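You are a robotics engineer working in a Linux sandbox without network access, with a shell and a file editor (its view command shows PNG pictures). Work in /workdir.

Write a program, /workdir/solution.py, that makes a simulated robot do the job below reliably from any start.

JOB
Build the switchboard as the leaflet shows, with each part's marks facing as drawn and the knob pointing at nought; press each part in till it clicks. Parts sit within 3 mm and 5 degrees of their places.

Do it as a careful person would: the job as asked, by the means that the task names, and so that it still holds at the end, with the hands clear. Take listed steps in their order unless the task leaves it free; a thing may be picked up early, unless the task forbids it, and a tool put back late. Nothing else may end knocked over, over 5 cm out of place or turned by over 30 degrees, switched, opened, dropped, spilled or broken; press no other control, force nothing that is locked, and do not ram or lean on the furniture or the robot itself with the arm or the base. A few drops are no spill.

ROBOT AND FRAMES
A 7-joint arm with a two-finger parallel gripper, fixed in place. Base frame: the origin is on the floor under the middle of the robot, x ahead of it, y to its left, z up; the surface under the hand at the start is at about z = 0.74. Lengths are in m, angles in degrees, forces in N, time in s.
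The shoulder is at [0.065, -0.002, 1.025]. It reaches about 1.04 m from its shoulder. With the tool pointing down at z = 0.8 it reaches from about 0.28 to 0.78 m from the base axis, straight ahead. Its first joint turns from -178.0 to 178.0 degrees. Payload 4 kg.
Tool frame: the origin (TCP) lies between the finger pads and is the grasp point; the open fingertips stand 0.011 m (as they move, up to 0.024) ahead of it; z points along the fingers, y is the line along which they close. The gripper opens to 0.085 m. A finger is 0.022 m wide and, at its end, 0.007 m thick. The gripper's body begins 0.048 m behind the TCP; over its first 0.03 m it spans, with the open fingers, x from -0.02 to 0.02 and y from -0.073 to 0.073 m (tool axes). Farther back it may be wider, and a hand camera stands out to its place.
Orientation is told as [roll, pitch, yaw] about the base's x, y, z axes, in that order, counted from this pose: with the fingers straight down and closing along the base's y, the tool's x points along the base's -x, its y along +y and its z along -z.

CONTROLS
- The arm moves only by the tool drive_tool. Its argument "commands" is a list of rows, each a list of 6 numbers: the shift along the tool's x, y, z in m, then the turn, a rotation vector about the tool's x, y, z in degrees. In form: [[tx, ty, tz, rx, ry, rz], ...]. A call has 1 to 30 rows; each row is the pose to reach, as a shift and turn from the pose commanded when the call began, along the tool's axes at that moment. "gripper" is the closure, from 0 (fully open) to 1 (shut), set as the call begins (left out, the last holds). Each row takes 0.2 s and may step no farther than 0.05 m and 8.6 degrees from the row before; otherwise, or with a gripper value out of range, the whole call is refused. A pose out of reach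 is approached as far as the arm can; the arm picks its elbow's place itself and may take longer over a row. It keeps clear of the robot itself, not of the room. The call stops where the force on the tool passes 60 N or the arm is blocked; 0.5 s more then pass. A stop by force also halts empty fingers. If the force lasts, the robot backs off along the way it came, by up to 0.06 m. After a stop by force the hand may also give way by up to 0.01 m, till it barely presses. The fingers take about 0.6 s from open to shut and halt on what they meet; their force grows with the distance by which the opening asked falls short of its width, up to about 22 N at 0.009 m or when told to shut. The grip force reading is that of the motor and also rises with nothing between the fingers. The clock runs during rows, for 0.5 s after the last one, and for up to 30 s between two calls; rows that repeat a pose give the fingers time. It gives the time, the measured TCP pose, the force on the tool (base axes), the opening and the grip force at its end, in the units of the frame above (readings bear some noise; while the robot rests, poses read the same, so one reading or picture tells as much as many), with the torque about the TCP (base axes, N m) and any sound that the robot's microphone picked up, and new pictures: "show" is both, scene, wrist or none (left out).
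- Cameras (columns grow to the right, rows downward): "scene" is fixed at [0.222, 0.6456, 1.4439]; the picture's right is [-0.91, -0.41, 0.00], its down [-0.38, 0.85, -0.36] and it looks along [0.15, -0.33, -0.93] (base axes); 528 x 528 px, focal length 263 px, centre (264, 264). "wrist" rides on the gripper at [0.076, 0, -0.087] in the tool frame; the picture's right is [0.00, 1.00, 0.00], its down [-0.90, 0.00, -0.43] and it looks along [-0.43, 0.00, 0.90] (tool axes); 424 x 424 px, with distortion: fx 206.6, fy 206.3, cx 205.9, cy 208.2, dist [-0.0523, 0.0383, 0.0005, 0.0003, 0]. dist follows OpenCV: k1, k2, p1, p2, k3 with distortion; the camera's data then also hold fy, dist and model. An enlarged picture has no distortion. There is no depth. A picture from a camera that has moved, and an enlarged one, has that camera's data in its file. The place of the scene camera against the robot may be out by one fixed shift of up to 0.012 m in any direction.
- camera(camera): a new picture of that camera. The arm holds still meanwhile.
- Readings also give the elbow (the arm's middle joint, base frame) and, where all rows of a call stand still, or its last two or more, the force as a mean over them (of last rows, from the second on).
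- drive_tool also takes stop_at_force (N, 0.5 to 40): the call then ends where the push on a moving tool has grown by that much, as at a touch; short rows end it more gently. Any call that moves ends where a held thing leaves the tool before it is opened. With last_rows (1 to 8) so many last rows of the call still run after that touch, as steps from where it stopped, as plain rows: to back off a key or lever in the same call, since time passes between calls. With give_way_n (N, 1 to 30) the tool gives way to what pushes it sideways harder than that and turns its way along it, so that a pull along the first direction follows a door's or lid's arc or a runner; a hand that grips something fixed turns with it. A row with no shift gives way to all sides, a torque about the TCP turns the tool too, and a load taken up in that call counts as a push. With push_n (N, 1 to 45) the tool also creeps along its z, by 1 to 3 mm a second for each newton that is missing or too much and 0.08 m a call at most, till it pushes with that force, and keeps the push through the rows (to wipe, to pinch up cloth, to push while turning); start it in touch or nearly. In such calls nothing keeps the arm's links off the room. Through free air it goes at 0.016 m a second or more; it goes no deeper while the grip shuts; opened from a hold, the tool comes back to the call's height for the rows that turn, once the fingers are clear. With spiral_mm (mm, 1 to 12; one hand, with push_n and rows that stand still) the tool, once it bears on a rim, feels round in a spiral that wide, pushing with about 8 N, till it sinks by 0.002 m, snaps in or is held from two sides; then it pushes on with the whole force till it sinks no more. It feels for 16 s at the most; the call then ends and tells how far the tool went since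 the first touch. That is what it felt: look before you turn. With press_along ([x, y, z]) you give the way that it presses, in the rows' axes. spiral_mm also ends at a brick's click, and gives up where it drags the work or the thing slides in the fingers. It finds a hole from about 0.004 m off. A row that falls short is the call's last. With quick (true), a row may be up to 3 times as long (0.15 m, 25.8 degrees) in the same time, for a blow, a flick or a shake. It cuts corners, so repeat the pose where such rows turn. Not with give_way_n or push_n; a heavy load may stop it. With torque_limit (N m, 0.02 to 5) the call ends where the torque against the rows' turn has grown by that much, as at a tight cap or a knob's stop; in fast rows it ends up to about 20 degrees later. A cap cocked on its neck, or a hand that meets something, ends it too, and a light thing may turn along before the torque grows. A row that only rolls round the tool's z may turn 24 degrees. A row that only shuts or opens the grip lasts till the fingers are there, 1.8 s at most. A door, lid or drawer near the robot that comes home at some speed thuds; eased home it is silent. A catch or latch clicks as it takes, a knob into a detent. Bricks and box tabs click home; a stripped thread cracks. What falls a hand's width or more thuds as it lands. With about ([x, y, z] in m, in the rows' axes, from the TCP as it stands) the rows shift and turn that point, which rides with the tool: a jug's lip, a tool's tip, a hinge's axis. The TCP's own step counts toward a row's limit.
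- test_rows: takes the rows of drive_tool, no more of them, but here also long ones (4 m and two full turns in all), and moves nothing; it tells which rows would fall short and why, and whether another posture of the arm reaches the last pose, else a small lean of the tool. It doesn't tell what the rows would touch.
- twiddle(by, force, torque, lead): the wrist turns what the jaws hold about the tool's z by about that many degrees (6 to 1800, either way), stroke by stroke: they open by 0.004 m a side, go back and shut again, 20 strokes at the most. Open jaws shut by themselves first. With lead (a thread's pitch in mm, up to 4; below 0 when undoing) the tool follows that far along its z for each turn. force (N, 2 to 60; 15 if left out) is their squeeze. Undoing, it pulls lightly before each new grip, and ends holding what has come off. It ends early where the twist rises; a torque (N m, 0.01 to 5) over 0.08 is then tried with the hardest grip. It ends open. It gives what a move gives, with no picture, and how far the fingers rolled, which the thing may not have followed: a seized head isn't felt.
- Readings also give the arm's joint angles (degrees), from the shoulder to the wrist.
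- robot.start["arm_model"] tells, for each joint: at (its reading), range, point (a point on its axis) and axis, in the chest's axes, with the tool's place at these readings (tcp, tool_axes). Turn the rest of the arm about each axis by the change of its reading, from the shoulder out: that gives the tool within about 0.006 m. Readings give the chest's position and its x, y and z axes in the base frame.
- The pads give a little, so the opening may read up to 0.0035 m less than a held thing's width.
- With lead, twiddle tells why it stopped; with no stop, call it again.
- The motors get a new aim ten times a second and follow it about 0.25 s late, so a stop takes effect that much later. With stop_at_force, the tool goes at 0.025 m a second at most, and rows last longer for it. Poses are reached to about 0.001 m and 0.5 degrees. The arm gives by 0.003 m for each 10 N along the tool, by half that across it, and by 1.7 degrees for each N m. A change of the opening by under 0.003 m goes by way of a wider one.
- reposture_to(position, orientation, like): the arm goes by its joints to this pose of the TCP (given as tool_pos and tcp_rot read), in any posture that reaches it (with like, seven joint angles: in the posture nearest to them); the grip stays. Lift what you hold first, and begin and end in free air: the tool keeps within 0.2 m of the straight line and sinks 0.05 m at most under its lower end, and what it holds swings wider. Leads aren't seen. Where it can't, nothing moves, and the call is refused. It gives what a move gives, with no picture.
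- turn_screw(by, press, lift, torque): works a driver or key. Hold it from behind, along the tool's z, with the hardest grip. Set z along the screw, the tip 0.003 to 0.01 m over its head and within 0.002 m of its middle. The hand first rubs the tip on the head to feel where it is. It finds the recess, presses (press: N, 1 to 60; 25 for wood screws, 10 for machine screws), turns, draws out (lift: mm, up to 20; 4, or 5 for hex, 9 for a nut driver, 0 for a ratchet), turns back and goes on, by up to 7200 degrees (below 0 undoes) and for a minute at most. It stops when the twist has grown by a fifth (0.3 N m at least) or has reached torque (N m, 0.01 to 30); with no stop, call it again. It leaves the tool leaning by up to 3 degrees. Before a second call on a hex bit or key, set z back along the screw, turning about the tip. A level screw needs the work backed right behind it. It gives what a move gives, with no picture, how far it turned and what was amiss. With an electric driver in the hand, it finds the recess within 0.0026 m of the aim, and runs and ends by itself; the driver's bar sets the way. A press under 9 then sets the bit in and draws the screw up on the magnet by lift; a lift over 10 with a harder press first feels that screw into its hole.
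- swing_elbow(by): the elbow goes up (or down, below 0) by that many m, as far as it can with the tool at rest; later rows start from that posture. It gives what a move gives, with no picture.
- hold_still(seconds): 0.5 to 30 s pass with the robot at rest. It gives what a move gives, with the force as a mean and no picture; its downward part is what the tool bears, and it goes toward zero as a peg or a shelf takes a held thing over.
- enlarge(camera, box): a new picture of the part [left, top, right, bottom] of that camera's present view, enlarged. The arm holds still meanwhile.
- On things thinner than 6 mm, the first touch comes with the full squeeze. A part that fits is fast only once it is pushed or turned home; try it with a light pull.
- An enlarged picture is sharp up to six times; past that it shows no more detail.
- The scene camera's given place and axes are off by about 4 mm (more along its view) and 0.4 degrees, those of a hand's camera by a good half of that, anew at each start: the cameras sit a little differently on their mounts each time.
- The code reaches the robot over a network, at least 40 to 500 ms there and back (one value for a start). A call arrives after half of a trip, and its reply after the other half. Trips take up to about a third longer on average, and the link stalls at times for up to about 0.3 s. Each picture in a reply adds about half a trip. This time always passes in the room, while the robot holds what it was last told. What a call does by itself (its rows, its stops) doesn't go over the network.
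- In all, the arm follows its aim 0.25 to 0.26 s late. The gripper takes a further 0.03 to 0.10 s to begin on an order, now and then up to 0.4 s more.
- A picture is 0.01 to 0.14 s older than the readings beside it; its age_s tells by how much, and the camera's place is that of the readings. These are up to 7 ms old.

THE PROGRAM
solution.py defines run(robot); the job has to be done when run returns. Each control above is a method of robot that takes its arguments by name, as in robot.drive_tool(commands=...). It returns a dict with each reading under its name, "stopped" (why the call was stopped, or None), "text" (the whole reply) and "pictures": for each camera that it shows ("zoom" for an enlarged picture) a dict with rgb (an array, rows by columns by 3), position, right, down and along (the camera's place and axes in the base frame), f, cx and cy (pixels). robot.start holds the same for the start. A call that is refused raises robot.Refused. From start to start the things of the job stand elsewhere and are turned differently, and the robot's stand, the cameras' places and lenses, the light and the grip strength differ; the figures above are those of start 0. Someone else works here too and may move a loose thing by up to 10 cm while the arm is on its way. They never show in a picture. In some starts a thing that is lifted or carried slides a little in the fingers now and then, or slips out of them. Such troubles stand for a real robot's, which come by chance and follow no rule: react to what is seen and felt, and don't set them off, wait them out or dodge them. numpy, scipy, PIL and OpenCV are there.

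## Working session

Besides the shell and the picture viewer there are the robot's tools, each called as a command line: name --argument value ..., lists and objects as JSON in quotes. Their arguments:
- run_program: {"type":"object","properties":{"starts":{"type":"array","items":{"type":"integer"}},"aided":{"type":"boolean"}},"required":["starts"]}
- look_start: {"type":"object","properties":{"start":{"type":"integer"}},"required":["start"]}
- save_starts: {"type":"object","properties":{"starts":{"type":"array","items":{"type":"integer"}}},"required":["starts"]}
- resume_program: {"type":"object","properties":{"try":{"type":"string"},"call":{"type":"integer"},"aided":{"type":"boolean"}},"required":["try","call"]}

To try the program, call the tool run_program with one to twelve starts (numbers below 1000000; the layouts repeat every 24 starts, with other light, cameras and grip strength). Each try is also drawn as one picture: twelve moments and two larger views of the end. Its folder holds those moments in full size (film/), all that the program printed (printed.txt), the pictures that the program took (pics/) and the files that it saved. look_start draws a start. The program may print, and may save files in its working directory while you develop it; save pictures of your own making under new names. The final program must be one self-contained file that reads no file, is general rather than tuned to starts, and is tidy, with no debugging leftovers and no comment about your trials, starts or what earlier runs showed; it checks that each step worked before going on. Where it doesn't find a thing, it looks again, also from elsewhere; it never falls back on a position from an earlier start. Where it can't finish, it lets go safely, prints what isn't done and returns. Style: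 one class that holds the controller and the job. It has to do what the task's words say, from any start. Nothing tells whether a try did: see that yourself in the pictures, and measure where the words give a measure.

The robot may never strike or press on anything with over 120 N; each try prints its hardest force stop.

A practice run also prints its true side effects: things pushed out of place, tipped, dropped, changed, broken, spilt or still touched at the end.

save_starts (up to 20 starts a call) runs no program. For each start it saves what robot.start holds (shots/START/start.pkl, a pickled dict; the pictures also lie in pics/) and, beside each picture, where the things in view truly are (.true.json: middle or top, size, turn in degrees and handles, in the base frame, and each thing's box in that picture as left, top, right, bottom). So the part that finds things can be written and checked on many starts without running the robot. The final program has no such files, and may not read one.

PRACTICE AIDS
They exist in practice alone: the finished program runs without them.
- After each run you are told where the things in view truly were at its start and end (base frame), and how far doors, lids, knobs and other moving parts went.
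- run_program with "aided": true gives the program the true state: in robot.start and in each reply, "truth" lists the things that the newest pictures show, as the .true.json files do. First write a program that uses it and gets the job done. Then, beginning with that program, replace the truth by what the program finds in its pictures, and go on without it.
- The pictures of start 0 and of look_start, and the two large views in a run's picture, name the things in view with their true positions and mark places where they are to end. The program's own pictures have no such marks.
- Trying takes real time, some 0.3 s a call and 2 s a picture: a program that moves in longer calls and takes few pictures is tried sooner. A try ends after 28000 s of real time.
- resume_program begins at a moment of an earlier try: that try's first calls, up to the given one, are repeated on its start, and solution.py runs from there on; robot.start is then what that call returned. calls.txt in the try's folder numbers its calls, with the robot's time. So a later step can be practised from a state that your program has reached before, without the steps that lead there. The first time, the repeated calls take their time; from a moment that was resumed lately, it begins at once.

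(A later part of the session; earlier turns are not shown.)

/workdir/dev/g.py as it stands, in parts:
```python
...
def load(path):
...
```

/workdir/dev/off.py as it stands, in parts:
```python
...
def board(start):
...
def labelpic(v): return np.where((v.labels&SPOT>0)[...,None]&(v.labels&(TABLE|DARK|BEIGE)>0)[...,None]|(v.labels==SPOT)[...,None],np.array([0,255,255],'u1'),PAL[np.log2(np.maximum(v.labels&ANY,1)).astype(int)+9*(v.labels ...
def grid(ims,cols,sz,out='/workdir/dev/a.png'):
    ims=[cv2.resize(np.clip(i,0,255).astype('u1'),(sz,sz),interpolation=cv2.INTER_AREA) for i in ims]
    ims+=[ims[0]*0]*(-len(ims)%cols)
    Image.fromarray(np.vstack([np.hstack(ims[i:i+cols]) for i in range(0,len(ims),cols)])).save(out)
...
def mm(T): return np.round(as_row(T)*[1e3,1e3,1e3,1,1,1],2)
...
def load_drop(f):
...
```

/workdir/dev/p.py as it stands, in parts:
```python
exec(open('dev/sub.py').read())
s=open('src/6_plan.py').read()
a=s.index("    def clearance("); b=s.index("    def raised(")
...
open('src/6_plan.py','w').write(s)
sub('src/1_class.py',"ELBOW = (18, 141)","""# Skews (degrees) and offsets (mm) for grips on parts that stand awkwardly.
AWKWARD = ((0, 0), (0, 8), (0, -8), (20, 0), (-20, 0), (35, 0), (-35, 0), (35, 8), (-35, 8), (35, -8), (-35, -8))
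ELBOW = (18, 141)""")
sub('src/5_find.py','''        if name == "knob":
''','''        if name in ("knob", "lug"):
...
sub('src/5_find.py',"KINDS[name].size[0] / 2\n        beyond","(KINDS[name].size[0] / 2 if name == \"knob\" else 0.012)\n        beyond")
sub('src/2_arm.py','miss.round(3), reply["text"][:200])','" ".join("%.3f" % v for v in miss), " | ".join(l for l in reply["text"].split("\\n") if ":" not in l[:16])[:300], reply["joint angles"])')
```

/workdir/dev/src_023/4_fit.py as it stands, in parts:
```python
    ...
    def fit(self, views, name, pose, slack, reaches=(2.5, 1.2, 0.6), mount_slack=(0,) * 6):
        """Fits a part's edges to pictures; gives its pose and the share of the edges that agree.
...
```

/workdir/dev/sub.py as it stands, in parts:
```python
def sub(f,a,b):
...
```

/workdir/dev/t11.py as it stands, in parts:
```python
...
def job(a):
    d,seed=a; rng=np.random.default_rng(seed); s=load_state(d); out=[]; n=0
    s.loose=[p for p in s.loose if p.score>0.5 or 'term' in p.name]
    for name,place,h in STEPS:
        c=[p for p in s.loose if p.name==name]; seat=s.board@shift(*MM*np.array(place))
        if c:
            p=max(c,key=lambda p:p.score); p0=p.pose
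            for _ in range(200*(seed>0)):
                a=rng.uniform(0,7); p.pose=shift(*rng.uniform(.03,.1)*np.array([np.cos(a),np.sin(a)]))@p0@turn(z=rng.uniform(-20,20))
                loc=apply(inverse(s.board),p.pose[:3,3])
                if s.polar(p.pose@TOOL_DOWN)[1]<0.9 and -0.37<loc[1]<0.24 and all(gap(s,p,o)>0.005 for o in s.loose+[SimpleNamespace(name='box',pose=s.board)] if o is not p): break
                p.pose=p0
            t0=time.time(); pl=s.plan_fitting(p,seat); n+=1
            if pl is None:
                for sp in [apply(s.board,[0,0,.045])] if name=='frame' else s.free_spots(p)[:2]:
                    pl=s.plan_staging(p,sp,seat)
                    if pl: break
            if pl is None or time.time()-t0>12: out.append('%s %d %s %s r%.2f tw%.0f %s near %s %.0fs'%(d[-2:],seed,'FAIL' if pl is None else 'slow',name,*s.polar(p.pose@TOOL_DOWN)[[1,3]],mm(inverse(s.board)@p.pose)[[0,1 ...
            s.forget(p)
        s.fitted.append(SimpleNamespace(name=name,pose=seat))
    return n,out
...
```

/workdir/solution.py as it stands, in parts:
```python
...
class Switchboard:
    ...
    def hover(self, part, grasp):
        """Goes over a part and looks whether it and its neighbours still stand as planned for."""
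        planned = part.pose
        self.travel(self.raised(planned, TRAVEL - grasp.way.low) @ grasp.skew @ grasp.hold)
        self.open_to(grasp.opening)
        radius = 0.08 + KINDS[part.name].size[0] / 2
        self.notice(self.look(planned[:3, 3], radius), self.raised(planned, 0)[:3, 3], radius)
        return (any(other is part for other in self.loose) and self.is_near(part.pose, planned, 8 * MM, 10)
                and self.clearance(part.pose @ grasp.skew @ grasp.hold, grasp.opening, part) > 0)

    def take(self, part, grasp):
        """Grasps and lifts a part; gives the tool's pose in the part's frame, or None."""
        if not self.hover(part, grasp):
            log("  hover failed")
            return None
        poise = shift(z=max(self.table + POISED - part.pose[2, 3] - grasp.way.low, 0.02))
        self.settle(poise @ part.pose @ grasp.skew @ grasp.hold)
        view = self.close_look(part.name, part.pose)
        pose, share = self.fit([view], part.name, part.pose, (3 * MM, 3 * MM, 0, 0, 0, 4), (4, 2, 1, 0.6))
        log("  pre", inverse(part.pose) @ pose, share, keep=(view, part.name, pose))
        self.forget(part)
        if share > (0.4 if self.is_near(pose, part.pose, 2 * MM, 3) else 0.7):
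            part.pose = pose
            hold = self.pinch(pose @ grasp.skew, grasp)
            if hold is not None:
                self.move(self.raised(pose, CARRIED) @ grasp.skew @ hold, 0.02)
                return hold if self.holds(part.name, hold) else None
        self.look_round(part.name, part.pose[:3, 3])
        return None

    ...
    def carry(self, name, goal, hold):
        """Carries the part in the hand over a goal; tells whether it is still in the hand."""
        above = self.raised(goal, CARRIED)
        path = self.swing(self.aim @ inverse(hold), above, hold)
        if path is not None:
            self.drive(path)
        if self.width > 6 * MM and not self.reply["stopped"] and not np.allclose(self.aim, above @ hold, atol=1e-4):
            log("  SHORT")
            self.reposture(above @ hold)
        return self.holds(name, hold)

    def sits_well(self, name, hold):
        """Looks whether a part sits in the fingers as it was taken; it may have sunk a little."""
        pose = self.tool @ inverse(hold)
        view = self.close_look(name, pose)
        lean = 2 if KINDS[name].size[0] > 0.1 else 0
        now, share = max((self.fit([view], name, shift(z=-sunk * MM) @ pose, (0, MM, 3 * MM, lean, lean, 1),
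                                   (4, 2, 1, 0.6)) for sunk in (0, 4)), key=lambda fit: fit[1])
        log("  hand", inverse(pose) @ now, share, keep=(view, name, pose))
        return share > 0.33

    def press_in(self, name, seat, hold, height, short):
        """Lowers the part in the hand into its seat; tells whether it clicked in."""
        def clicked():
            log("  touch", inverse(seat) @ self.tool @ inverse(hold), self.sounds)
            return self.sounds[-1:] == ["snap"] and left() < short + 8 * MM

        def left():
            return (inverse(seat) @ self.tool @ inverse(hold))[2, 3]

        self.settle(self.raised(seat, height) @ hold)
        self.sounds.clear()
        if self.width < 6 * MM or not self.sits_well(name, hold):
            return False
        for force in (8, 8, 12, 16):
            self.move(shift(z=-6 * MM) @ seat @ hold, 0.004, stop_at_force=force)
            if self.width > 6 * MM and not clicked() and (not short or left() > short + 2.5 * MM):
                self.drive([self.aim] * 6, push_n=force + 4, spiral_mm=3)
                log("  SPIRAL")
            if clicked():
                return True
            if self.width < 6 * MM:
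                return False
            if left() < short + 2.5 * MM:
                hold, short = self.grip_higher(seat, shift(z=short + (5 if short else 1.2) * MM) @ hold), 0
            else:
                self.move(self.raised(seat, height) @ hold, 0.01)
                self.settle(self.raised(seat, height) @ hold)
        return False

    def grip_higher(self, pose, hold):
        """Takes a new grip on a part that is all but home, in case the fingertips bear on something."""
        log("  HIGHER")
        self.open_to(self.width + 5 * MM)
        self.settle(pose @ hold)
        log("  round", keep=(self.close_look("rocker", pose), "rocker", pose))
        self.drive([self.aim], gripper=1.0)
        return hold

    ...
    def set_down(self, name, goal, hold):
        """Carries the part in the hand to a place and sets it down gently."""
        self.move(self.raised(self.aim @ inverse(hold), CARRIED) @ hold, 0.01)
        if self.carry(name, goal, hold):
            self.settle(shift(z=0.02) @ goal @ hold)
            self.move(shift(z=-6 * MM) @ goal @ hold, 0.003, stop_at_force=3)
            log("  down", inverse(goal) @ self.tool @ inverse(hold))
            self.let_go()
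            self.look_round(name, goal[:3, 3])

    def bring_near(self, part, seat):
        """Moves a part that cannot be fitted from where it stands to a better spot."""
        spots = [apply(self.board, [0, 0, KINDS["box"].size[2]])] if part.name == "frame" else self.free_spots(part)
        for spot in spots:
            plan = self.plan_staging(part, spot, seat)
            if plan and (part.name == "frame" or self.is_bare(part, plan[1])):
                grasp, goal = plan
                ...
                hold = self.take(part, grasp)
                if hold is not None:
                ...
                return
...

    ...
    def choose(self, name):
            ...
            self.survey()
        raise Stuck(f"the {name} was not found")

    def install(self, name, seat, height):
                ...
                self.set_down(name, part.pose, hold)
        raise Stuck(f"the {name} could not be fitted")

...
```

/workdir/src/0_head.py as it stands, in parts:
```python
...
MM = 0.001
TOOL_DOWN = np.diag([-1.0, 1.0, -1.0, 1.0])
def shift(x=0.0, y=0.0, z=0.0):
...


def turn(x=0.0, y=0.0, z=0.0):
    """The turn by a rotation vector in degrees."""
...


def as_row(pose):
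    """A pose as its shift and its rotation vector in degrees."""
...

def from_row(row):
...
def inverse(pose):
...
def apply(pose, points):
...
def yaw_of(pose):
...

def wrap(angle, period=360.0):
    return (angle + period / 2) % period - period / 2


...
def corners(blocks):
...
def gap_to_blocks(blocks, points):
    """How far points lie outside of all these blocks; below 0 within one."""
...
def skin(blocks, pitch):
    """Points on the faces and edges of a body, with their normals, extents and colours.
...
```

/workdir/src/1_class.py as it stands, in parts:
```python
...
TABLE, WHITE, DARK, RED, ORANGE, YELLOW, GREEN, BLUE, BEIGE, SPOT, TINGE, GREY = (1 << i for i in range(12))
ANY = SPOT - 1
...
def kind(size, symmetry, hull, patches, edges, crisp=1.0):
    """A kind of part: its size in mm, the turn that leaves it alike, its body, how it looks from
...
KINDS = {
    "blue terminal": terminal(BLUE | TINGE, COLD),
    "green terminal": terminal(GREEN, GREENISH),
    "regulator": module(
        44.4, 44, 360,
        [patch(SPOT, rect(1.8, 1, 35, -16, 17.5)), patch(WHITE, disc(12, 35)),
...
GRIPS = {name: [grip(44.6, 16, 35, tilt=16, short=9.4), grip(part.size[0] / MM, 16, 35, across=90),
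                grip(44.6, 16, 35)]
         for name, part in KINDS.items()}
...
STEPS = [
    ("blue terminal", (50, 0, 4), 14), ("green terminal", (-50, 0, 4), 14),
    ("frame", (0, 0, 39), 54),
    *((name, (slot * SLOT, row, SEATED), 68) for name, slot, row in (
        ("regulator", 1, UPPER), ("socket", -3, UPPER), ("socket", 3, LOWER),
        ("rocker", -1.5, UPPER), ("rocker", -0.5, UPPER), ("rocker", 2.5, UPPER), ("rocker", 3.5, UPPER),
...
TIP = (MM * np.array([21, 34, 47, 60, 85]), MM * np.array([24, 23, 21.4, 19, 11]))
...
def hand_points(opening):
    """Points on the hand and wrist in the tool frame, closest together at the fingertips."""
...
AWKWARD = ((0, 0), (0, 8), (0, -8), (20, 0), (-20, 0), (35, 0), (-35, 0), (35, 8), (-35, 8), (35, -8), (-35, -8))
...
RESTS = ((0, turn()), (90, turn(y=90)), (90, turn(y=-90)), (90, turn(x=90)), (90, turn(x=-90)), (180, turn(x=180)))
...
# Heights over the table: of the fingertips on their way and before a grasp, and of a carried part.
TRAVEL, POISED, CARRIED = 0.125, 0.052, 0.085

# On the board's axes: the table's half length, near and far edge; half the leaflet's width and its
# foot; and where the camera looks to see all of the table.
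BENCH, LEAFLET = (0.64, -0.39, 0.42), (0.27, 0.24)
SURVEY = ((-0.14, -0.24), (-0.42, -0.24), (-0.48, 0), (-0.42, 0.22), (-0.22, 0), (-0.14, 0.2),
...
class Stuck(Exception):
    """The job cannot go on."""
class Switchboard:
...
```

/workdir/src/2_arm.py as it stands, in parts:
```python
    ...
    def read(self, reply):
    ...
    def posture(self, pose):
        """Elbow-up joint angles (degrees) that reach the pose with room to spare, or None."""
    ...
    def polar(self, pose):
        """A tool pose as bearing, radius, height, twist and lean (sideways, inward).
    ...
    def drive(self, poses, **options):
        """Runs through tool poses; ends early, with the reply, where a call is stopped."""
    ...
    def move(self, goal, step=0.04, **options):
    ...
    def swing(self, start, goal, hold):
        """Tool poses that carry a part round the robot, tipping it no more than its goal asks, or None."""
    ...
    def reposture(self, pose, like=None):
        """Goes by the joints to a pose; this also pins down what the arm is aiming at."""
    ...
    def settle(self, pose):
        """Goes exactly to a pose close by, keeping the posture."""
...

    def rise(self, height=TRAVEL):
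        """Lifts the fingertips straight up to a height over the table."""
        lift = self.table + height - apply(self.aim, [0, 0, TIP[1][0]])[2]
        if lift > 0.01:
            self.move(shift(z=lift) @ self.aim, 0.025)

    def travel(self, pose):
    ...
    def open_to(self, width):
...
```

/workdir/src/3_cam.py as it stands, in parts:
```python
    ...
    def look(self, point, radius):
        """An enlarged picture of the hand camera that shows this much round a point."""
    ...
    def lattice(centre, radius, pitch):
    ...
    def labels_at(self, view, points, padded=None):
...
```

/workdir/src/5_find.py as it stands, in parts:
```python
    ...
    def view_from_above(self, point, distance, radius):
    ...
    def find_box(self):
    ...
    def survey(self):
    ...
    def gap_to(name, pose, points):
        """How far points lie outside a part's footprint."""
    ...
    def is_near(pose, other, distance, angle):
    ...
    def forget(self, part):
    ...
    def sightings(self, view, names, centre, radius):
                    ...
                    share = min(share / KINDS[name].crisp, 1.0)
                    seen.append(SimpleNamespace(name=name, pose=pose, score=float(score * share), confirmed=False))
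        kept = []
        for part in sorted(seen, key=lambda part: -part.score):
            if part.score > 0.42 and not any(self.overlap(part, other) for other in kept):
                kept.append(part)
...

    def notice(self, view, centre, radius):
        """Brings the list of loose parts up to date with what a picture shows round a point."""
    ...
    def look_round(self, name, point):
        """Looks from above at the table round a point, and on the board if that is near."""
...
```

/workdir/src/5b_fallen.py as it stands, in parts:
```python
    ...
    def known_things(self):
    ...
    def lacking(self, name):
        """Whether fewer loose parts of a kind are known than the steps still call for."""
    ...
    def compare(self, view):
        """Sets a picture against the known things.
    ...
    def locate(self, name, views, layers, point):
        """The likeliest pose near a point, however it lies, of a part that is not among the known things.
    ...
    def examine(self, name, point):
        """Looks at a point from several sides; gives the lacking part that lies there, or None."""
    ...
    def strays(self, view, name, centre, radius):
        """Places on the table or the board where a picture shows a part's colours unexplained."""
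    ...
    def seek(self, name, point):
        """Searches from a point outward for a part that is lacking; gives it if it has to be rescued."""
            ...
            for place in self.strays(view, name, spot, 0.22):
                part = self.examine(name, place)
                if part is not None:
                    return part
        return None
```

```bash
cd /workdir && cat > src/6_plan.py <<'E'

    # ------------------------------------------------------------------ choosing a grip

    def raised(self, pose, height):
        """A pose lifted or lowered to a height over the table."""
        return shift(z=self.table + height - pose[2, 3]) @ pose

    def aloft(self, name, pose):
        """A part's pose lifted till it clears all that is on the table."""
        return shift(z=self.table + CARRIED - apply(pose, corners(KINDS[name].hull))[:, 2].min()) @ pose

    def gap_about(self, part, points):
        """The least gap between these points and the known things other than a part."""
        points, gaps = points[points[:, 2] < self.table + 0.1], [0.02]
        for thing in self.known_things():
            if thing is not part:
                local = apply(inverse(thing.pose), points)
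                near = local[np.all(abs(local) < KINDS[thing.name].size * [0.5, 0.5, 1] + 0.03, axis=1)]
                gaps.append(gap_to_blocks(KINDS[thing.name].hull, near).min(initial=1.0))
        return min(gaps)

    def clearance(self, part, pose, grasp):
        """The least gap between the hand, open or shut on a part at a pose, and the things about."""
        points = apply(pose @ grasp.hold, np.vstack([hand_points(round(width, 3)) for width in (grasp.width, grasp.opening)]))
        return self.gap_about(part, points) if points[:, 2].min() > self.table + 0.8 * MM else -1.0

    def reaches(self, tool):
        return self.posture(tool) is not None and self.posture(self.lifted(tool)) is not None

    @staticmethod
    def hold_of(way, tilt, flip, aside):
        """The tool's pose in a part's frame for a grip that leans about the closing line."""
        lean = turn(y=tilt)
        across, back = np.meshgrid(np.linspace(-11, 11, 12), np.linspace(0, 30, 31))
        pad = apply(lean, MM * np.c_[across.ravel(), np.zeros(back.size), back.ravel()])
        height = way.low - pad[:, 2].min()
        middle = pad[abs(pad[:, 2] + height - way.top + 5 * MM) < 5 * MM, 0].mean()
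        return (way.place @ shift(aside - middle, 0, height) @ lean @ turn(z=flip) @ TOOL_DOWN
                @ shift(z=-np.interp(way.width, *TIP)))

    def grasps(self, part, final, skew=0, aside=0):
        """The grasps that reach an upright part, best first; final ones also serve to press it in.

        With a skew the fingers come down askew of a slim part and turn it as they shut; they may
        also take it aside of its middle (mm).
        """
        found = []
        stance = part.pose @ turn(z=skew)
        for (rank, way), flip, side in product(enumerate(GRIPS[part.name]), (0, 180), (1, -1)):
            if (final and way.tilt is None) or (skew and way.width > 22 * MM):
                continue
            span = (way.width + 22 * MM * np.sin(np.radians(abs(skew)))) / np.cos(np.radians(skew))
            for tilt in range(0 if side > 0 else 4, (way.tilt if final else 56) + 1, 4):
                grasp = SimpleNamespace(hold=self.hold_of(way, side * tilt, flip, aside * MM), skew=turn(z=skew),
                                        width=way.width, leeway=3 * MM, low=way.low, short=way.short)
                if not self.reaches(stance @ grasp.hold):
                    continue
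                for play in (7 * MM, 5 * MM, 3 * MM):
                    grasp.opening = span + 2 * play
                    gap = self.clearance(part, stance, grasp)
                    if gap > 3 * MM:
                        break
                twist = self.polar(stance @ grasp.hold)[3]
                grasp.cost = tilt / 8 + (abs(twist) / 140) ** 4 + 0.05 * rank + max(0, 8 - (gap + play) / MM)
                if gap > 0.5 * MM:
                    found.append(grasp)
                if gap > 3 * MM and not final:
                    break
        return sorted(found, key=lambda grasp: grasp.cost)

    def pinches(self, part):
        """Grasps on any two opposite faces of a part, however it lies, best first."""
        body, found = skin(KINDS[part.name].hull, 2.5 * MM), []
        for piece, axes, tilt in product(KINDS[part.name].blocks, (turn(), turn(z=90), turn(x=90)), range(0, 360, 15)):
            frame = shift(*piece.middle) @ axes @ turn(y=tilt)
            lean = lean_of(part.pose @ frame @ TOOL_DOWN)
            half = abs(frame[:3, :3].T) @ piece.half
            if lean > LEAN or not 4 * MM < half[1] < 0.025:
                continue
            x, y, z = apply(inverse(frame), body.points).T
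            for aside, beyond in product(half[0] * np.array([0, -0.5, 0.5]), MM * np.arange(-6, 15, 4)):
                between = (abs(x - aside) < 11 * MM) & (abs(z - beyond + 0.016) < 0.016) & (abs(y) < half[1] + 9 * MM)
                ends = y[between].min(initial=0), y[between].max(initial=0)
                area = min(body.extent[between & ~body.on_edge & (abs(y - end) < 0.8 * MM)].sum() for end in ends) / MM ** 2
                width = ends[1] - ends[0]
                hold = frame @ shift(aside, np.mean(ends), beyond - np.interp(width, *TIP))
                cost = lean / 30 + 150 / (area + 1) + np.linalg.norm(hold[:2, 3]) / 0.04 + self.random.uniform(0, 0.5)
                found += [SimpleNamespace(hold=hold @ turn(z=flip), skew=np.eye(4), width=width, leeway=6 * MM,
                                          opening=width + 2 * play * MM, cost=cost + 3 * (play < 5))
                          for flip in (0, 180) for play in (6, 3) if area > 30]
        return sorted(found, key=lambda grasp: grasp.cost)

    def can_pinch(self, part, grasp):
        return (gap_to_blocks(KINDS[part.name].hull, apply(grasp.hold, hand_points(round(grasp.opening, 3)))).min() > 2 * MM
                and self.clearance(part, part.pose, grasp) > MM and self.reaches(part.pose @ grasp.hold)
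                and self.reaches(part.pose @ grasp.hold @ shift(z=-RUN_UP)))

    # ------------------------------------------------------------------ choosing where a part goes

    def can_carry(self, part, goal, grasp):
        return (self.posture(goal @ grasp.hold) is not None and self.swing(
            self.aloft(part.name, part.pose @ grasp.skew), self.aloft(part.name, goal), grasp.hold) is not None)

    @staticmethod
    def alike(name, pose):
        return [pose @ turn(z=yaw) for yaw in range(0, 360, KINDS[name].symmetry)]

    def plan_fitting(self, part, seat):
        """A grasp that takes a part straight to its seat, with that seat, or None."""
        for grasp in self.grasps(part, final=True):
            twist = self.polar(part.pose @ grasp.hold)[3]
            goals = self.alike(part.name, seat)
            for goal in sorted(goals, key=lambda goal: abs(self.polar(goal @ grasp.hold)[3] - twist)):
                if self.can_carry(part, goal, grasp):
                    return grasp, goal
        return None

    def plan_move(self, part, grasps, rest, is_useful):
        """The best grasp that sets a part down in a rest pose, turned to be of use, with that goal, or None."""
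        goals = [rest @ shift(z=0) for _ in ()] or [
            shift(*rest[:3, 3]) @ turn(z=yaw) @ shift(*-rest[:3, 3]) @ rest for yaw in range(0, 360, 30)]
        return None
E
python3 - <<'E'
import re
f='/workdir/src/6_plan.py'; s=open(f).read()
s=s[:s.index('    def plan_move(')]+'''    def plan_move(self, part, grasps, rest, spot, is_useful):
        """The best grasp that lays a part on a spot, resting in a way and turned to be of use, with that goal."""
        outline = apply(rest, corners(KINDS[part.name].hull))
        goals = [shift(*spot) @ turn(z=yaw_of(self.board) + yaw) @ shift(*-outline[:, :2].mean(axis=0), -outline[:, 2].min())
                 @ rest for yaw in range(0, 360, 30) if yaw % 180 or part.name != "frame"]
        for grasp in grasps:
            tool, twist = goals[0] @ grasp.hold, self.polar(part.pose @ grasp.hold)[3]
            if lean_of(tool @ TOOL_DOWN) > LEAN or abs(tool[2, 1]) > 0.1:
                continue
            for goal in sorted(goals, key=lambda goal: abs(self.polar(goal @ grasp.hold)[3] - 0.5 * twist)):
                if self.clearance(part, goal, grasp) > 4 * MM and self.can_carry(part, goal, grasp):
                    if is_useful(SimpleNamespace(name=part.name, pose=goal)):
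                        return grasp, goal
                    goals = [other for other in goals if other is not goal]
            if not goals:
                break
        return None

    def plan_staging(self, part, spot, seat):
        """A way to bring an upright part to a spot from where it can be fitted, or None."""
        grasps = (grasp for way in AWKWARD for grasp in self.grasps(part, False, *way))
        return self.plan_move(part, grasps, np.eye(4), spot, lambda staged: self.plan_fitting(staged, seat))

    def plan_rescue(self, part, spot, most=180):
        """A way to stand a fallen part on a spot, or to lay it there on its way to that, or None."""
        grasps = list(islice((grasp for grasp in self.pinches(part) if self.can_pinch(part, grasp)), 150))
        heights = [np.ptp(apply(rest, corners(KINDS[part.name].hull))[:, 2]) for _, rest in RESTS]
        for (tipped, rest), height in sorted(zip(RESTS, heights), key=lambda way: way[0][0] + way[1]):
            if tipped <= most and height < 0.046:
                plan = self.plan_move(part, grasps, rest, spot,
                                      lambda laid: not tipped or self.plan_rescue(laid, spot, tipped - 90))
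                if plan:
                    return plan
        return None

    def free_spots(self, part, margin):
        """Spots within easy reach with a margin round a part, nearest first; the frame goes across the box."""
        if part.name == "frame":
            return [apply(self.board, [0, 0, KINDS["box"].size[2]])]
        room = np.hypot(*KINDS[part.name].size[:2]) / 2 + margin
        places = self.lattice(np.zeros(3), 0.48, 0.015)
        spots = apply(self.board, places[(places[:, 1] < 0.18) & (places[:, 1] > BENCH[1] + room)])
        gaps = np.min([self.gap_to(other.name, other.pose, spots) - 0.03 * (other.name == "box")
                       for other in self.known_things() if other is not part], axis=0)
        remote = abs(np.linalg.norm(spots[:, :2] - self.hub, axis=1) - 0.53) - 0.16 + margin
        cost = np.linalg.norm(spots - part.pose[:3, 3], axis=1) + 20 * ((room - gaps).clip(0) + remote.clip(0))
        chosen = []
        for spot in spots[np.argsort(cost)][:400]:
            if all(np.linalg.norm(spot - other) > 0.05 for other in chosen):
                chosen.append(spot)
        return chosen[:6]

    def is_bare(self, part, goal):
        """Looks whether the table is bare where a part is to be set down."""
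        radius = KINDS[part.name].size.max() / 2 + 0.04
        spot = self.raised(goal, 0)[:3, 3]
        view = self.view_from_above(spot, max(0.25, 2 * radius), radius + 0.04)
        if view is None:
            return False
        points = self.lattice(spot, radius, radius / 12)
        points = points[(self.gap_to(part.name, goal, points) < 0.02) & (self.gap_to(part.name, part.pose, points) > 0.02)]
        labels = self.labels_at(view, points)
        return np.count_nonzero(labels & ANY - TABLE) <= 0.04 * np.count_nonzero(labels)
'''
open(f,'w').write(s)
import sys; sys.path.insert(0,'/workdir/dev')
from sub import sub
sub('src/0_head.py','''def wrap(angle''','''def lean_of(pose):
    """The angle between a pose's z and the vertical, in degrees."""
    return np.degrees(np.arccos(np.clip(pose[2, 2], -1, 1)))


def wrap(angle''')
sub('src/6_plan.py','lean_of(part.pose @ frame @ TOOL_DOWN)','180 - lean_of(part.pose @ frame)')
sub('src/6_plan.py','lean_of(tool @ TOOL_DOWN)','180 - lean_of(tool)')
sub('src/0_head.py','''def lean_of(pose):
    """The angle between a pose's z and the vertical, in degrees."""
    return np.degrees(np.arccos(np.clip(pose[2, 2], -1, 1)))''','''def lean_of(tool):
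    """How far a tool leans from pointing straight down, in degrees."""
    return np.degrees(np.arccos(np.clip(-tool[2, 2], -1, 1)))''')
sub('src/6_plan.py','180 - lean_of(','lean_of(')
sub('src/1_class.py','''TRAVEL, POISED, CARRIED = 0.125, 0.052, 0.085
''','''TRAVEL, POISED, CARRIED = 0.125, 0.052, 0.085

# For a fallen part: how far the tool may lean (degrees), and from how far it comes along its own axis.
LEAN, RUN_UP = 62, 0.045
''')
sub('src/2_arm.py','''    def rise(self, height=TRAVEL):
        """Lifts the fingertips straight up to a height over the table."""
        lift = self.table + height - apply(self.aim, [0, 0, TIP[1][0]])[2]
        if lift > 0.01:
            self.move(shift(z=lift) @ self.aim, 0.025)
''','''    def lifted(self, tool):
        """A tool pose moved straight up or down till the fingertips are at the height for travel."""
        return shift(z=self.table + TRAVEL - apply(tool, [0, 0, TIP[1][0]])[2]) @ tool

    def rise(self):
        if self.lifted(self.aim)[2, 3] > self.aim[2, 3] + 0.01:
            self.move(self.lifted(self.aim), 0.025)
''')
sub('src/5_find.py','score=float(score * share), confirmed=False))','score=float(score * share)))')
sub('src/5_find.py','part.score > 0.42','part.score > 0.5')
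E
cat > src/7_job.py <<'E'

    # ------------------------------------------------------------------ handling parts

    def close_look(self, name, pose):
        size = KINDS[name].size
        return self.look(apply(pose, [0, 0, 0.7 * size[2]]), np.hypot(*size[:2]) / 2 + 0.015)

    def hover(self, part, grasp):
        """Goes over a part and looks whether it and its neighbours still stand as planned for."""
        planned = part.pose
        self.travel(self.lifted(planned @ grasp.skew @ grasp.hold))
        self.open_to(grasp.opening)
        radius = 0.08 + KINDS[part.name].size[0] / 2
        self.notice(self.look(planned[:3, 3], radius), self.raised(planned, 0)[:3, 3], radius)
        return (any(other is part for other in self.loose) and self.is_near(part.pose, planned, 8 * MM, 10)
                and self.clearance(part, part.pose @ grasp.skew, grasp) > 0)

    def take(self, part, grasp):
        """Grasps and lifts an upright part; gives the tool's pose in the part's frame, or None."""
        if not self.hover(part, grasp):
            log("  hover failed")
            return None
        poise = shift(z=max(self.table + POISED - part.pose[2, 3] - grasp.low, 0.02))
        self.settle(poise @ part.pose @ grasp.skew @ grasp.hold)
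        view = self.close_look(part.name, part.pose)
        pose, share = self.fit([view], part.name, part.pose, (3 * MM, 3 * MM, 0, 0, 0, 4), (4, 2, 1, 0.6))
        log("  pre", inverse(part.pose) @ pose, share, keep=(view, part.name, pose))
        self.forget(part)
        if share < (0.4 if self.is_near(pose, part.pose, 2 * MM, 3) else 0.7):
            return None
        part.pose = pose
        hold = self.pinch(pose @ grasp.skew, grasp)
        if hold is None:
            return None
        self.move(self.aloft(part.name, pose) @ grasp.skew @ hold, 0.02)
        return hold if self.holds() else None

    def pinch(self, pose, grasp):
        """Brings the fingers round a part and shuts them; gives the hold, or None."""
        tool = pose @ grasp.hold
        back = self.aim[:3, 3] - tool[:3, 3]
        if self.move(shift(*3 * MM * back / np.linalg.norm(back)) @ tool, 0.005, stop_at_force=5)["stopped"]:
            log("  blocked", inverse(tool) @ self.tool)
            return None
        self.settle(tool)
        self.drive([self.aim], gripper=1.0)
        log("  grip", inverse(pose) @ self.tool @ inverse(grasp.hold), self.width - grasp.width)
        if abs(self.width - grasp.width) > grasp.leeway:
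            self.open_to(grasp.opening)
            return None
        return grasp.hold @ from_row(as_row(inverse(tool) @ self.tool) * [1, 0, 1, 0, 1, 0])

    def holds(self):
        """Tells whether there is still a part between the fingers."""
        if self.reply["stopped"]:
            self.read(self.robot.hold_still(seconds=0.6))
        if self.width < 6 * MM: log("  LOST", self.reply["clock"], inverse(self.board) @ self.tool, self.sounds)
        return self.width > 6 * MM

    def carry(self, name, goal, hold):
        """Carries the part in the hand over a goal; tells whether it is still in the hand."""
        above = self.aloft(name, goal)
        path = self.swing(self.aim @ inverse(hold), above, hold)
        if path is not None:
            self.drive(path)
        if self.holds() and not np.allclose(self.aim, above @ hold, atol=1e-4):
            log("  SHORT")
            self.reposture(above @ hold)
        return self.holds()

    def set_down(self, name, goal, hold, opening):
        """Carries the part in the hand to a place and sets it down gently."""
        self.move(self.aloft(name, self.aim @ inverse(hold)) @ hold, 0.01)
        if self.holds() and self.carry(name, goal, hold):
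            self.settle(shift(z=0.02) @ goal @ hold)
            if self.holds():
                self.move(shift(z=-8 * MM) @ goal @ hold, 0.003, stop_at_force=3)
                log("  down", inverse(goal) @ self.tool @ inverse(hold))
                self.open_to(opening)

    def sits_well(self, name, hold):
        """Looks whether a part sits in the fingers as it was taken; it may have sunk a little."""
        pose = self.tool @ inverse(hold)
        view = self.close_look(name, pose)
        lean = 2 if KINDS[name].size[0] > 0.1 else 0
        now, share = max((self.fit([view], name, shift(z=-sunk * MM) @ pose, (0, MM, 3 * MM, lean, lean, 1),
                                   (4, 2, 1, 0.6)) for sunk in (0, 4)), key=lambda fit: fit[1])
        log("  hand", inverse(pose) @ now, share, keep=(view, name, pose))
        return share > 0.33

    def press_in(self, name, seat, hold, height, short):
        """Lowers the part in the hand into its seat; tells whether it clicked in."""
        def clicked():
            log("  touch", inverse(seat) @ self.tool @ inverse(hold), self.sounds)
            return self.sounds[-1:] == ["snap"] and left() < short + 8 * MM

        def left():
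            return (inverse(seat) @ self.tool @ inverse(hold))[2, 3]

        self.settle(self.raised(seat, height) @ hold)
        self.sounds.clear()
        if not self.holds() or not self.sits_well(name, hold):
            return False
        for force in (8, 8, 12, 16):
            self.move(shift(z=-6 * MM) @ seat @ hold, 0.004, stop_at_force=force)
            if self.width > 6 * MM and not clicked() and (not short or left() > short + 2.5 * MM):
                self.drive([self.aim] * 6, push_n=force + 4, spiral_mm=3)
                log("  SPIRAL")
            if clicked():
                return True
            if self.width < 6 * MM:
                return False
            if left() < short + 2.5 * MM:
                hold, short = self.grip_higher(seat, shift(z=short + (5 if short else 1.2) * MM) @ hold), 0
            else:
                self.move(self.raised(seat, height) @ hold, 0.01)
                self.settle(self.raised(seat, height) @ hold)
        return False

    def grip_higher(self, pose, hold):
        """Takes a new grip on a part that is all but home, in case the fingertips bear on something."""
        log("  HIGHER")
        self.open_to(self.width + 5 * MM)
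        self.settle(pose @ hold)
        self.drive([self.aim], gripper=1.0)
        return hold

    def fit_in(self, part, grasp, seat, height):
        """Takes a part to its seat and presses it in; one that does not click is put back."""
        hold = self.take(part, grasp)
        if hold is None or not self.carry(part.name, seat, hold):
            return False
        if self.press_in(part.name, seat, hold, height, grasp.short):
            self.open_to(self.width + 7 * MM)
            self.rise()
            self.fitted.append(SimpleNamespace(name=part.name, pose=seat))
            return True
        if self.holds():
            log("  BACK")
            self.set_down(part.name, part.pose, hold, grasp.opening)
        return False

    def find_room(self, part, margin, planner):
        """The first plan that a planner makes for a spot that proves to be bare, or None."""
        for spot in self.free_spots(part, margin):
            plan = planner(spot)
            if plan and (part.name == "frame" or self.is_bare(part, plan[1])):
                return plan
        return None

    def bring_near(self, part, seat):
        """Moves a part that cannot be fitted from where it stands to a better spot."""
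        plan = self.find_room(part, 0.03, lambda spot: self.plan_staging(part, spot, seat))
        if plan is None:
            self.forget(part)
            self.rescue(part)
            return
        grasp, goal = plan
        log(" stage", self.polar(part.pose @ grasp.skew @ grasp.hold).round(2), part.name, yaw_of(grasp.skew), grasp.width)
        hold = self.take(part, grasp)
        if hold is not None:
            self.set_down(part.name, goal, hold, grasp.width + 14 * MM)

    def rescue(self, part):
        """Picks up a part, however it lies, and stands or lays it on a free spot."""
        plan = self.find_room(part, 0.08, lambda spot: self.plan_rescue(part, spot))
        if plan is None:
            raise Stuck(f"the {part.name} lies where the fingers cannot get at it")
        grasp, goal = plan
        ready = part.pose @ grasp.hold @ shift(z=-RUN_UP)
        log(" RESCUE", part.name, self.polar(ready).round(2), self.polar(goal @ grasp.hold).round(2), grasp.width, grasp.opening, goal[2, :3].round(1))
        self.travel(self.lifted(ready))
        self.open_to(grasp.opening)
        if self.move(ready, 0.005, stop_at_force=5)["stopped"]:
            return
        hold = self.pinch(part.pose, grasp)
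        if hold is not None and not self.move(shift(z=0.05) @ self.aim, 0.005, stop_at_force=12)["stopped"]:
            self.set_down(part.name, goal, hold, grasp.width + 14 * MM)
        else:
            log("  CAUGHT", self.reply["stopped"], self.sounds[-3:])
            self.open_to(grasp.opening)
            self.move(self.aim @ shift(z=-RUN_UP), 0.005, stop_at_force=8)

    # ------------------------------------------------------------------ the job

    def fetch(self, name):
        """Looks under the hand, and then farther, till all loose parts of a kind are known and upright."""
        searches = 0
        for _ in range(10):
            point = apply(self.tool, [0, 0, TIP[1][0]])
            self.look_round(name, point)
            part = self.seek(name, point) if self.lacking(name) else None
            searches += part is None
            if part is not None:
                self.rescue(part)
            elif searches == 2 or not self.lacking(name):
                return

    def choose(self, name):
        """The surest and nearest loose part of a kind."""
        if not any(part.name == name for part in self.loose):
            self.fetch(name)
        parts = [part for part in self.loose if part.name == name]
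        if not parts:
            raise Stuck(f"the {name} was not found")
        return max(parts, key=lambda part: min(part.score, 0.7) - 0.1 * self.polar(part.pose @ TOOL_DOWN)[1])

    def install(self, name, seat, height):
        """Fits a part; one that fails twice from the same place is examined and set down anew."""
        tried = []
        for _ in range(14):
            part = self.choose(name)
            tried.append(part.pose)
            if sum(self.is_near(part.pose, pose, 5 * MM, 360) for pose in tried) % 3 == 0:
                self.forget(part)
                fallen = self.examine(name, part.pose[:3, 3])
                if fallen is not None:
                    self.rescue(fallen)
            elif plan := self.plan_fitting(part, seat):
                log(name, self.reply["clock"], part.score, self.polar(part.pose @ plan[0].hold).round(2))
                if self.fit_in(part, *plan, height):
                    return
            else:
                self.bring_near(part, seat)
            self.fetch(name)
        raise Stuck(f"the {name} could not be fitted")

    def build(self):
        self.find_box()
        log("box", self.board, self.mount_error)
        self.survey()
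        log([(part.name[:6], round(part.score, 2)) for part in self.loose], state=self)
        for name, place, height in STEPS:
            self.install(name, self.board @ shift(*MM * np.array(place)), height * MM)
        log("DONE", keep=(self.view_from_above(self.board[:3, 3], 0.33, 0.13), "cover", self.board))


def run(robot):
    try:
        Switchboard(robot).build()
    except Stuck as trouble:
        print(trouble)
E
cat > dev/log.py <<'E'


_KEPT=[]
def log(*items, keep=None, state=None, case=None):
    import pickle
    if state: pickle.dump({k:getattr(state,k) for k in ('loose','board','table','mount_error','table_colour','mount')},open('state.pkl','wb'))
    out=[]
    for x in items:
        if isinstance(x,np.ndarray) and x.shape==(4,4): out.append('['+' '.join('%.1f'%v for v in as_row(x)*[1e3,1e3,1e3,1,1,1])+']')
        elif isinstance(x,float): out.append('%.3g'%x)
        else: out.append(str(x))
    if case:
        s,views,part,point=case; _KEPT.append(1); out.append('case%03d'%len(_KEPT))
        pickle.dump(dict(name=part.name,part=part,point=point,truth=None,where='',views=[dict(vars(v),rgb=v.rgb.astype('f2')) for v in views],**{k:getattr(s,k) for k in ('loose','fitted','board','table','mount_error','table_colour','mount')}),open('case%03d.pkl'%len(_KEPT),'wb'))
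    with open('log.txt','a') as f: f.write(' '.join(out)+'\n')
    if keep and keep[0]:
        v=keep[0]; _KEPT.append(1)
        pickle.dump((items[0].strip(),dict(vars(v),rgb=v.rgb.astype('f2')),*keep[1:]),open('keep%03d.pkl'%len(_KEPT),'wb'))
E
python3 - <<'E'
import sys; sys.path.insert(0,'/workdir/dev')
from sub import sub
sub('src/5b_fallen.py','''                part = self.examine(name, place)
                if part is not None:
                    return part''','''                self.look_round(name, place)
                part = self.examine(name, place) if self.lacking(name) else None
                if part is not None or not self.lacking(name):
                    return part''')
sub('src/1_class.py','(0.27, 0.24)','(0.3, 0.245)')
sub('dev/t11.py',"for sp in [apply(s.board,[0,0,.045])] if name=='frame' else s.free_spots(p)[:2]:","for sp in s.free_spots(p,0.03)[:3]:")
E
sh dev/build.sh
time python3 dev/t11.py 'runs/02[123]_*' 0 1
```

```text
433

real	1m13.489s
user	2m20.253s
sys	0m0.112s
```

```bash
cd /workdir && cat > dev/t20.py <<'E'
"""cache located poses of run 025"""
exec(open('dev/off.py').read())
from multiprocessing import Pool
F=sorted(glob.glob('runs/025_*/drop*.pkl'))
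def job(i):
    s,d,V,t=load_drop(F[i]); n=d['name']; big=KINDS[n].size[0]>.1
    L=[s.compare(v) for v in V]; st=s.strays(V[0],n,d['point']-[0,0,.02],0.25 if big else .16)
    if t: st=[np.array(t['centre'])+[.015,-.015,0]]
    if not st: return None
    return max((s.locate(n,V,L,x) for x in st),key=lambda p:p.score)
if __name__=='__main__':
    R=Pool(2).map(job,range(len(F)),1); pickle.dump(R,open('dev/located.pkl','wb'))
E
time python3 dev/t20.py
cat > dev/t21.py <<'E'
"""rescue plans for the located drops"""
exec(open('dev/off.py').read())
import time
from multiprocessing import Pool
F=sorted(glob.glob('runs/025_*/drop*.pkl')); P=pickle.load(open('dev/located.pkl','rb'))
def job(i):
    p=P[i]
    if p is None or p.score<0.35: return '%d none'%i
    s,d,V,t=load_drop(F[i]); t0=time.time(); pl=None
    for k,sp in enumerate(s.free_spots(p,0.08)[:3]):
        pl=s.plan_rescue(p,sp)
        if pl: break
    m='%d %s %s %.2f z%.0f r%.2f up %s: '%(i,p.name,d['where'],p.score,(p.pose[2,3]-s.table)*1e3,s.polar(p.pose@TOOL_DOWN)[1],p.pose[2,:3].round(1))
    if pl:
        g,goal=pl; m+='spot%d w%.0f/%.0f cost%.1f lean %.0f->%.0f tw %.0f->%.0f goal %s gap %.0f'%(k,g.width*1e3,g.opening*1e3,g.cost,lean_of(p.pose@g.hold),lean_of(goal@g.hold),s.polar(p.pose@g.hold)[3],s.polar(goal@g.hold)[3],goal[2,:3].round().astype(int),1e3*s.clearance(p,p.pose,g))
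    else:
        G=s.pinches(p); m+='FAIL %d pinches, %d clear, %d ok'%(len(G),sum(s.clearance(p,p.pose,g)>MM for g in G),sum(bool(s.can_pinch(p,g)) for g in G))
    return m+' %.0fs'%(time.time()-t0)
if __name__=='__main__':
    print('\n'.join(Pool(2).map(job,[int(a) for a in sys.argv[1:]] or range(len(F)),1)))
E
time python3 dev/t21.py
```

```text
0 blue terminal B 1.52 z11 r0.61 up [ 0. -1. -0.]: FAIL 1604 pinches, 27 clear, 18 ok 56s
1 green terminal T 1.75 z8 r0.48 up [ 0.  -1.  -0.1]: FAIL 1508 pinches, 328 clear, 296 ok 60s
2 knob T 0.77 z16 r0.70 up [ 0.  0. -1.]: spot0 w30/42 cost3.5 lean 30->60 tw 146->88 goal [-1  0  0] gap 20 3s
3 rocker T 1.33 z9 r0.49 up [-1.  -0.   0.1]: spot0 w45/57 cost2.2 lean 25->60 tw 39->-92 goal [0 0 1] gap 20 1s
4 socket T 0.75 z19 r0.38 up [-0.  -1.   0.2]: spot0 w44/56 cost1.5 lean 21->60 tw -109->-92 goal [0 0 1] gap 9 1s
5 usb T 1.17 z10 r0.54 up [ 1.  -0.   0.1]: spot0 w40/52 cost1.1 lean 5->0 tw 153->79 goal [1 0 0] gap 17 3s
6 frame P 1.54 z45 r0.60 up [0.4 0.  0.9]: spot0 w42/54 cost1.2 lean 9->15 tw -16->-11 goal [0 0 1] gap 3 3s
7 cover P 1.58 z41 r0.62 up [-0.  -0.1  1. ]: spot0 w12/24 cost1.4 lean 5->0 tw 28->27 goal [0 0 1] gap 7 2s
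8 green terminal B 1.49 z14 r0.62 up [-0.  -1.  -0.2]: FAIL 1508 pinches, 10 clear, 10 ok 57s
9 blue terminal T 1.65 z15 r0.59 up [-0.   0.1 -1. ]: FAIL 2276 pinches, 494 clear, 368 ok 60s
10 fuse carrier T 1.24 z3 r0.65 up [1.  0.  0.2]: spot0 w30/42 cost2.8 lean 17->60 tw -94->85 goal [0 0 1] gap 20 1s
11 knob T 0.73 z-0 r0.57 up [0. 0. 1.]: spot0 w30/42 cost1.0 lean 1->0 tw 71->45 goal [0 0 1] gap 20 1s
12 bell push T 1.31 z11 r0.35 up [-1. -0. -0.]: spot0 w40/52 cost1.0 lean 3->0 tw 137->75 goal [-1  0  0] gap 7 4s
13 regulator T 0.90 z20 r0.55 up [0.  1.  0.1]: spot0 w41/53 cost0.7 lean 6->0 tw 6->-12 goal [0 1 0] gap 20 3s
14 indicator T 1.26 z10 r0.53 up [-1.   0.1  0.1]: spot0 w40/52 cost1.8 lean 10->15 tw 7->8 goal [-1  0  0] gap 3 4s
15 frame E 1.51 z44 r0.49 up [-0.   0.1  1. ]: spot0 w42/54 cost1.5 lean 6->0 tw 68->30 goal [0 0 1] gap 4 1s
16 regulator W 0.78 z46 r0.56 up [-0.1 -0.6  0.8]: spot0 w44/56 cost1.0 lean 11->30 tw -0->-10 goal [0 0 1] gap 2 5s
17 rocker W 0.73 z47 r0.56 up [-0.  -0.6  0.8]: spot0 w22/34 cost1.0 lean 7->45 tw -5->23 goal [0 0 1] gap 8 4s
18 rocker B 0.69 z44 r0.54 up [-0.  -0.6  0.8]: spot0 w22/34 cost1.0 lean 8->30 tw -161->-67 goal [0 0 1] gap 3 2s
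19 usb W 0.73 z47 r0.56 up [ 0.  -0.7  0.8]: spot0 w22/34 cost0.9 lean 5->45 tw -2->23 goal [0 0 1] gap 2 5s
20 socket T 0.96 z20 r0.44 up [-0.   1.   0.1]: spot0 w41/53 cost0.7 lean 7->0 tw 65->24 goal [0 1 0] gap 10 2s
21 rocker T 0.81 z9 r0.67 up [-1.   0.   0.1]: spot0 w40/52 cost1.1 lean 4->0 tw 159->77 goal [-1  0  0] gap 20 3s
22 knob T 0.90 z16 r0.49 up [-0.  0. -1.]: spot0 w30/42 cost4.3 lean 43->45 tw 127->94 goal [0 1 0] gap 8 10s
23 fuse carrier T 1.12 z5 r0.49 up [1.  0.  0.1]: spot0 w30/42 cost3.6 lean 37->45 tw 155->64 goal [0 0 1] gap 10 1s
24 rocker W 0.65 z59 r0.57 up [0.1 0.1 1. ]: spot0 w45/57 cost0.9 lean 6->0 tw 86->33 goal [0 0 1] gap 13 1s
25 rocker B 0.66 z59 r0.57 up [-0.  0.  1.]: spot0 w45/57 cost0.8 lean 1->0 tw 87->33 goal [0 0 1] gap 14 1s
26 usb W 1.07 z65 r0.54 up [-0.9  0.3 -0.3]: spot0 w40/52 cost1.9 lean 18->15 tw 136->60 goal [-1  0  0] gap 2 5s
27 bell push B 1.00 z66 r0.54 up [ 0.9 -0.3 -0.3]: spot0 w40/52 cost2.0 lean 18->15 tw -45->-29 goal [1 0 0] gap 3 5s
28 indicator T 1.40 z10 r0.75 up [1.  0.  0.1]: spot0 w45/57 cost2.2 lean 25->60 tw -148->-74 goal [0 0 1] gap 12 3s
29 fuse module T 1.07 z9 r0.66 up [-1.   0.   0.1]: spot0 w45/57 cost2.2 lean 25->60 tw 84->15 goal [0 0 1] gap 20 1s
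30 knob T 0.89 z16 r0.69 up [-0.   0.1 -1. ]: spot0 w30/42 cost3.2 lean 30->60 tw 163->81 goal [1 0 0] gap 20 3s
31 socket W 1.05 z50 r0.55 up [0. 0. 1.]: spot0 w45/57 cost0.8 lean 1->0 tw -22->-9 goal [0 0 1] gap 15 1s
32 socket B 0.92 z49 r0.55 up [-0.1  0.   1. ]: spot0 w44/56 cost0.9 lean 3->0 tw -111->-69 goal [0 0 1] gap 13 1s
33 rocker W 0.74 z44 r0.54 up [ 0.  -0.6  0.8]: spot0 w22/34 cost1.0 lean 8->30 tw -8->-19 goal [0 0 1] gap 4 4s
34 usb T 1.41 z11 r0.52 up [1. 0. 0.]: spot0 w45/57 cost3.9 lean 29->60 tw -40->-84 goal [0 0 1] gap 2 3s
35 rocker B 0.45 z59 r0.58 up [-0.   0.5  0.9]: spot0 w22/34 cost0.9 lean 3->30 tw 16->3 goal [0 0 1] gap 6 2s
36 usb W 1.13 z60 r0.55 up [-1.  0. -0.]: spot0 w45/57 cost2.5 lean 31->60 tw 103->-20 goal [0 0 1] gap 2 2s
37 usb B 1.14 z61 r0.55 up [ 1. -0. -0.]: spot0 w45/57 cost2.8 lean 31->60 tw 101->-20 goal [0 0 1] gap 3 2s
38 indicator W 1.10 z9 r0.41 up [-1.  -0.   0.1]: FAIL 2276 pinches, 286 clear, 0 ok 9s
39 none
40 knob B 1.02 z59 r0.55 up [-0.   0.9  0.5]: spot0 w30/42 cost1.3 lean 3->60 tw -74->-50 goal [0 0 1] gap 6 1s
41 cover E 1.26 z46 r0.50 up [0.1 0.4 0.9]: spot0 w12/24 cost2.1 lean 27->0 tw 113->45 goal [0 0 1] gap 13 2s
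real	2m37.628s
user	5m1.543s
sys	0m8.852s

real	2m51.982s
user	5m34.933s
sys	0m0.379s
```

```bash
cd /workdir && grep -n "def plan_move" -A42 src/6_plan.py && cat > dev/t.py <<'E'
exec(open('dev/off.py').read())
F=sorted(glob.glob('runs/025_*/drop*.pkl')); P=pickle.load(open('dev/located.pkl','rb'))
for i in (38,0,8):
    s,d,V,t=load_drop(F[i]); p=P[i]
    print(i,mm(inverse(s.board)@p.pose),len(s.fitted),[(o.name,int(1e3*s.gap_to(o.name,o.pose,p.pose[:3,3]))) for o in s.known_things() if s.gap_to(o.name,o.pose,p.pose[:3,3])<0.06])
    G=[g for g in s.pinches(p) if s.clearance(p,p.pose,g)>MM]
    print(len(G),sum(gap_to_blocks(KINDS[p.name].hull, apply(g.hold, hand_points(round(g.opening, 3)))).min()>2*MM for g in G),sum(s.reaches(p.pose@g.hold) for g in G))
    print([ (round(g.width*1e3),round(lean_of(p.pose@g.hold)),s.polar(p.pose@g.hold).round(2)[[1,3,4,5]].tolist()) for g in G[:6]])
E
python3 dev/t.py
```

```text
118:    def plan_move(self, part, grasps, rest, spot, is_useful):
119-        """The best grasp that lays a part on a spot, resting in a way and turned to be of use, with that goal."""
120-        outline = apply(rest, corners(KINDS[part.name].hull))
121-        goals = [shift(*spot) @ turn(z=yaw_of(self.board) + yaw) @ shift(*-outline[:, :2].mean(axis=0), -outline[:, 2].min())
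122-                 @ rest for yaw in range(0, 360, 30) if yaw % 180 or part.name != "frame"]
123-        for grasp in grasps:
124-            tool, twist = goals[0] @ grasp.hold, self.polar(part.pose @ grasp.hold)[3]
125-            if lean_of(tool) > LEAN or abs(tool[2, 1]) > 0.1:
126-                continue
127-            for goal in sorted(goals, key=lambda goal: abs(self.polar(goal @ grasp.hold)[3] - 0.5 * twist)):
128-                if self.clearance(part, goal, grasp) > 4 * MM and self.can_carry(part, goal, grasp):
129-                    if is_useful(SimpleNamespace(name=part.name, pose=goal)):
130-                        return grasp, goal
131-                    goals = [other for other in goals if other is not goal]
132-            if not goals:
133-                break
134-        return None
135-
136-    def plan_staging(self, part, spot, seat):
137-        """A way to bring an upright part to a spot from where it can be fitted, or None."""
138-        grasps = (grasp for way in AWKWARD for grasp in self.grasps(part, False, *way))
139-        return self.plan_move(part, grasps, np.eye(4), spot, lambda staged: self.plan_fitting(staged, seat))
140-
141-    def plan_rescue(self, part, spot, most=180):
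142-        """A way to stand a fallen part on a spot, or to lay it there on its way to that, or None."""
143-        grasps = list(islice((grasp for grasp in self.pinches(part) if self.can_pinch(part, grasp)), 150))
144-        heights = [np.ptp(apply(rest, corners(KINDS[part.name].hull))[:, 2]) for _, rest in RESTS]
145-        for (tipped, rest), height in sorted(zip(RESTS, heights), key=lambda way: way[0][0] + way[1]):
146-            if tipped <= most and height < 0.046:
147-                plan = self.plan_move(part, grasps, rest, spot,
148-                                      lambda laid: not tipped or self.plan_rescue(laid, spot, tipped - 90))
149-                if plan:
150-                    return plan
151-        return None
152-
153-    def free_spots(self, part, margin):
154-        """Spots within easy reach with a margin round a part, nearest first; the frame goes across the box."""
155-        if part.name == "frame":
156-            return [apply(self.board, [0, 0, KINDS["box"].size[2]])]
157-        room = np.hypot(*KINDS[part.name].size[:2]) / 2 + margin
158-        places = self.lattice(np.zeros(3), 0.48, 0.015)
159-        spots = apply(self.board, places[(places[:, 1] < 0.18) & (places[:, 1] > BENCH[1] + room)])
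160-        gaps = np.min([self.gap_to(other.name, other.pose, spots) - 0.03 * (other.name == "box")
38 [  24.43 -186.13    8.62   -4.66   84.64    2.1 ] 10 [('fuse module', 24)]
286 0 142
[(22, 6, [0.42, 18.42, -5.56, 0.1]), (22, 6, [0.42, -161.58, -5.56, 0.1]), (22, 6, [0.4, 19.42, -5.56, 0.0]), (22, 6, [0.4, -160.58, -5.56, 0.0]), (22, 6, [0.42, 18.37, -5.56, 0.11]), (22, 6, [0.42, -161.63, -5.56, 0.11])]
0 [ 79.36 -39.03  11.34 -82.12  46.91 -46.13] 0 [('box', -36), ('fuse carrier', 42)]
27 27 18
[(16, 1, [0.63, 57.02, 0.54, 1.02]), (16, 1, [0.63, -122.98, 0.54, 1.02]), (16, 15, [0.63, 56.66, -11.98, 9.27]), (16, 15, [0.63, -123.34, -11.98, 9.27]), (16, 1, [0.63, 57.03, 0.54, 1.02]), (16, 1, [0.63, -122.97, 0.54, 1.02])]
8 [-50.28  37.02  13.96 -95.02  43.91 -34.22] 0 [('box', -38)]
10 10 10
[(16, 47, [0.63, 32.73, 35.95, -30.44]), (16, 20, [0.62, 36.98, 19.38, -4.9]), (16, 20, [0.62, -143.02, 19.38, -4.9]), (16, 33, [0.62, 35.01, 28.03, -17.39]), (16, 33, [0.62, -144.99, 28.03, -17.39]), (16, 47, [0.63, 32.73, 35.95, -30.44])]
```

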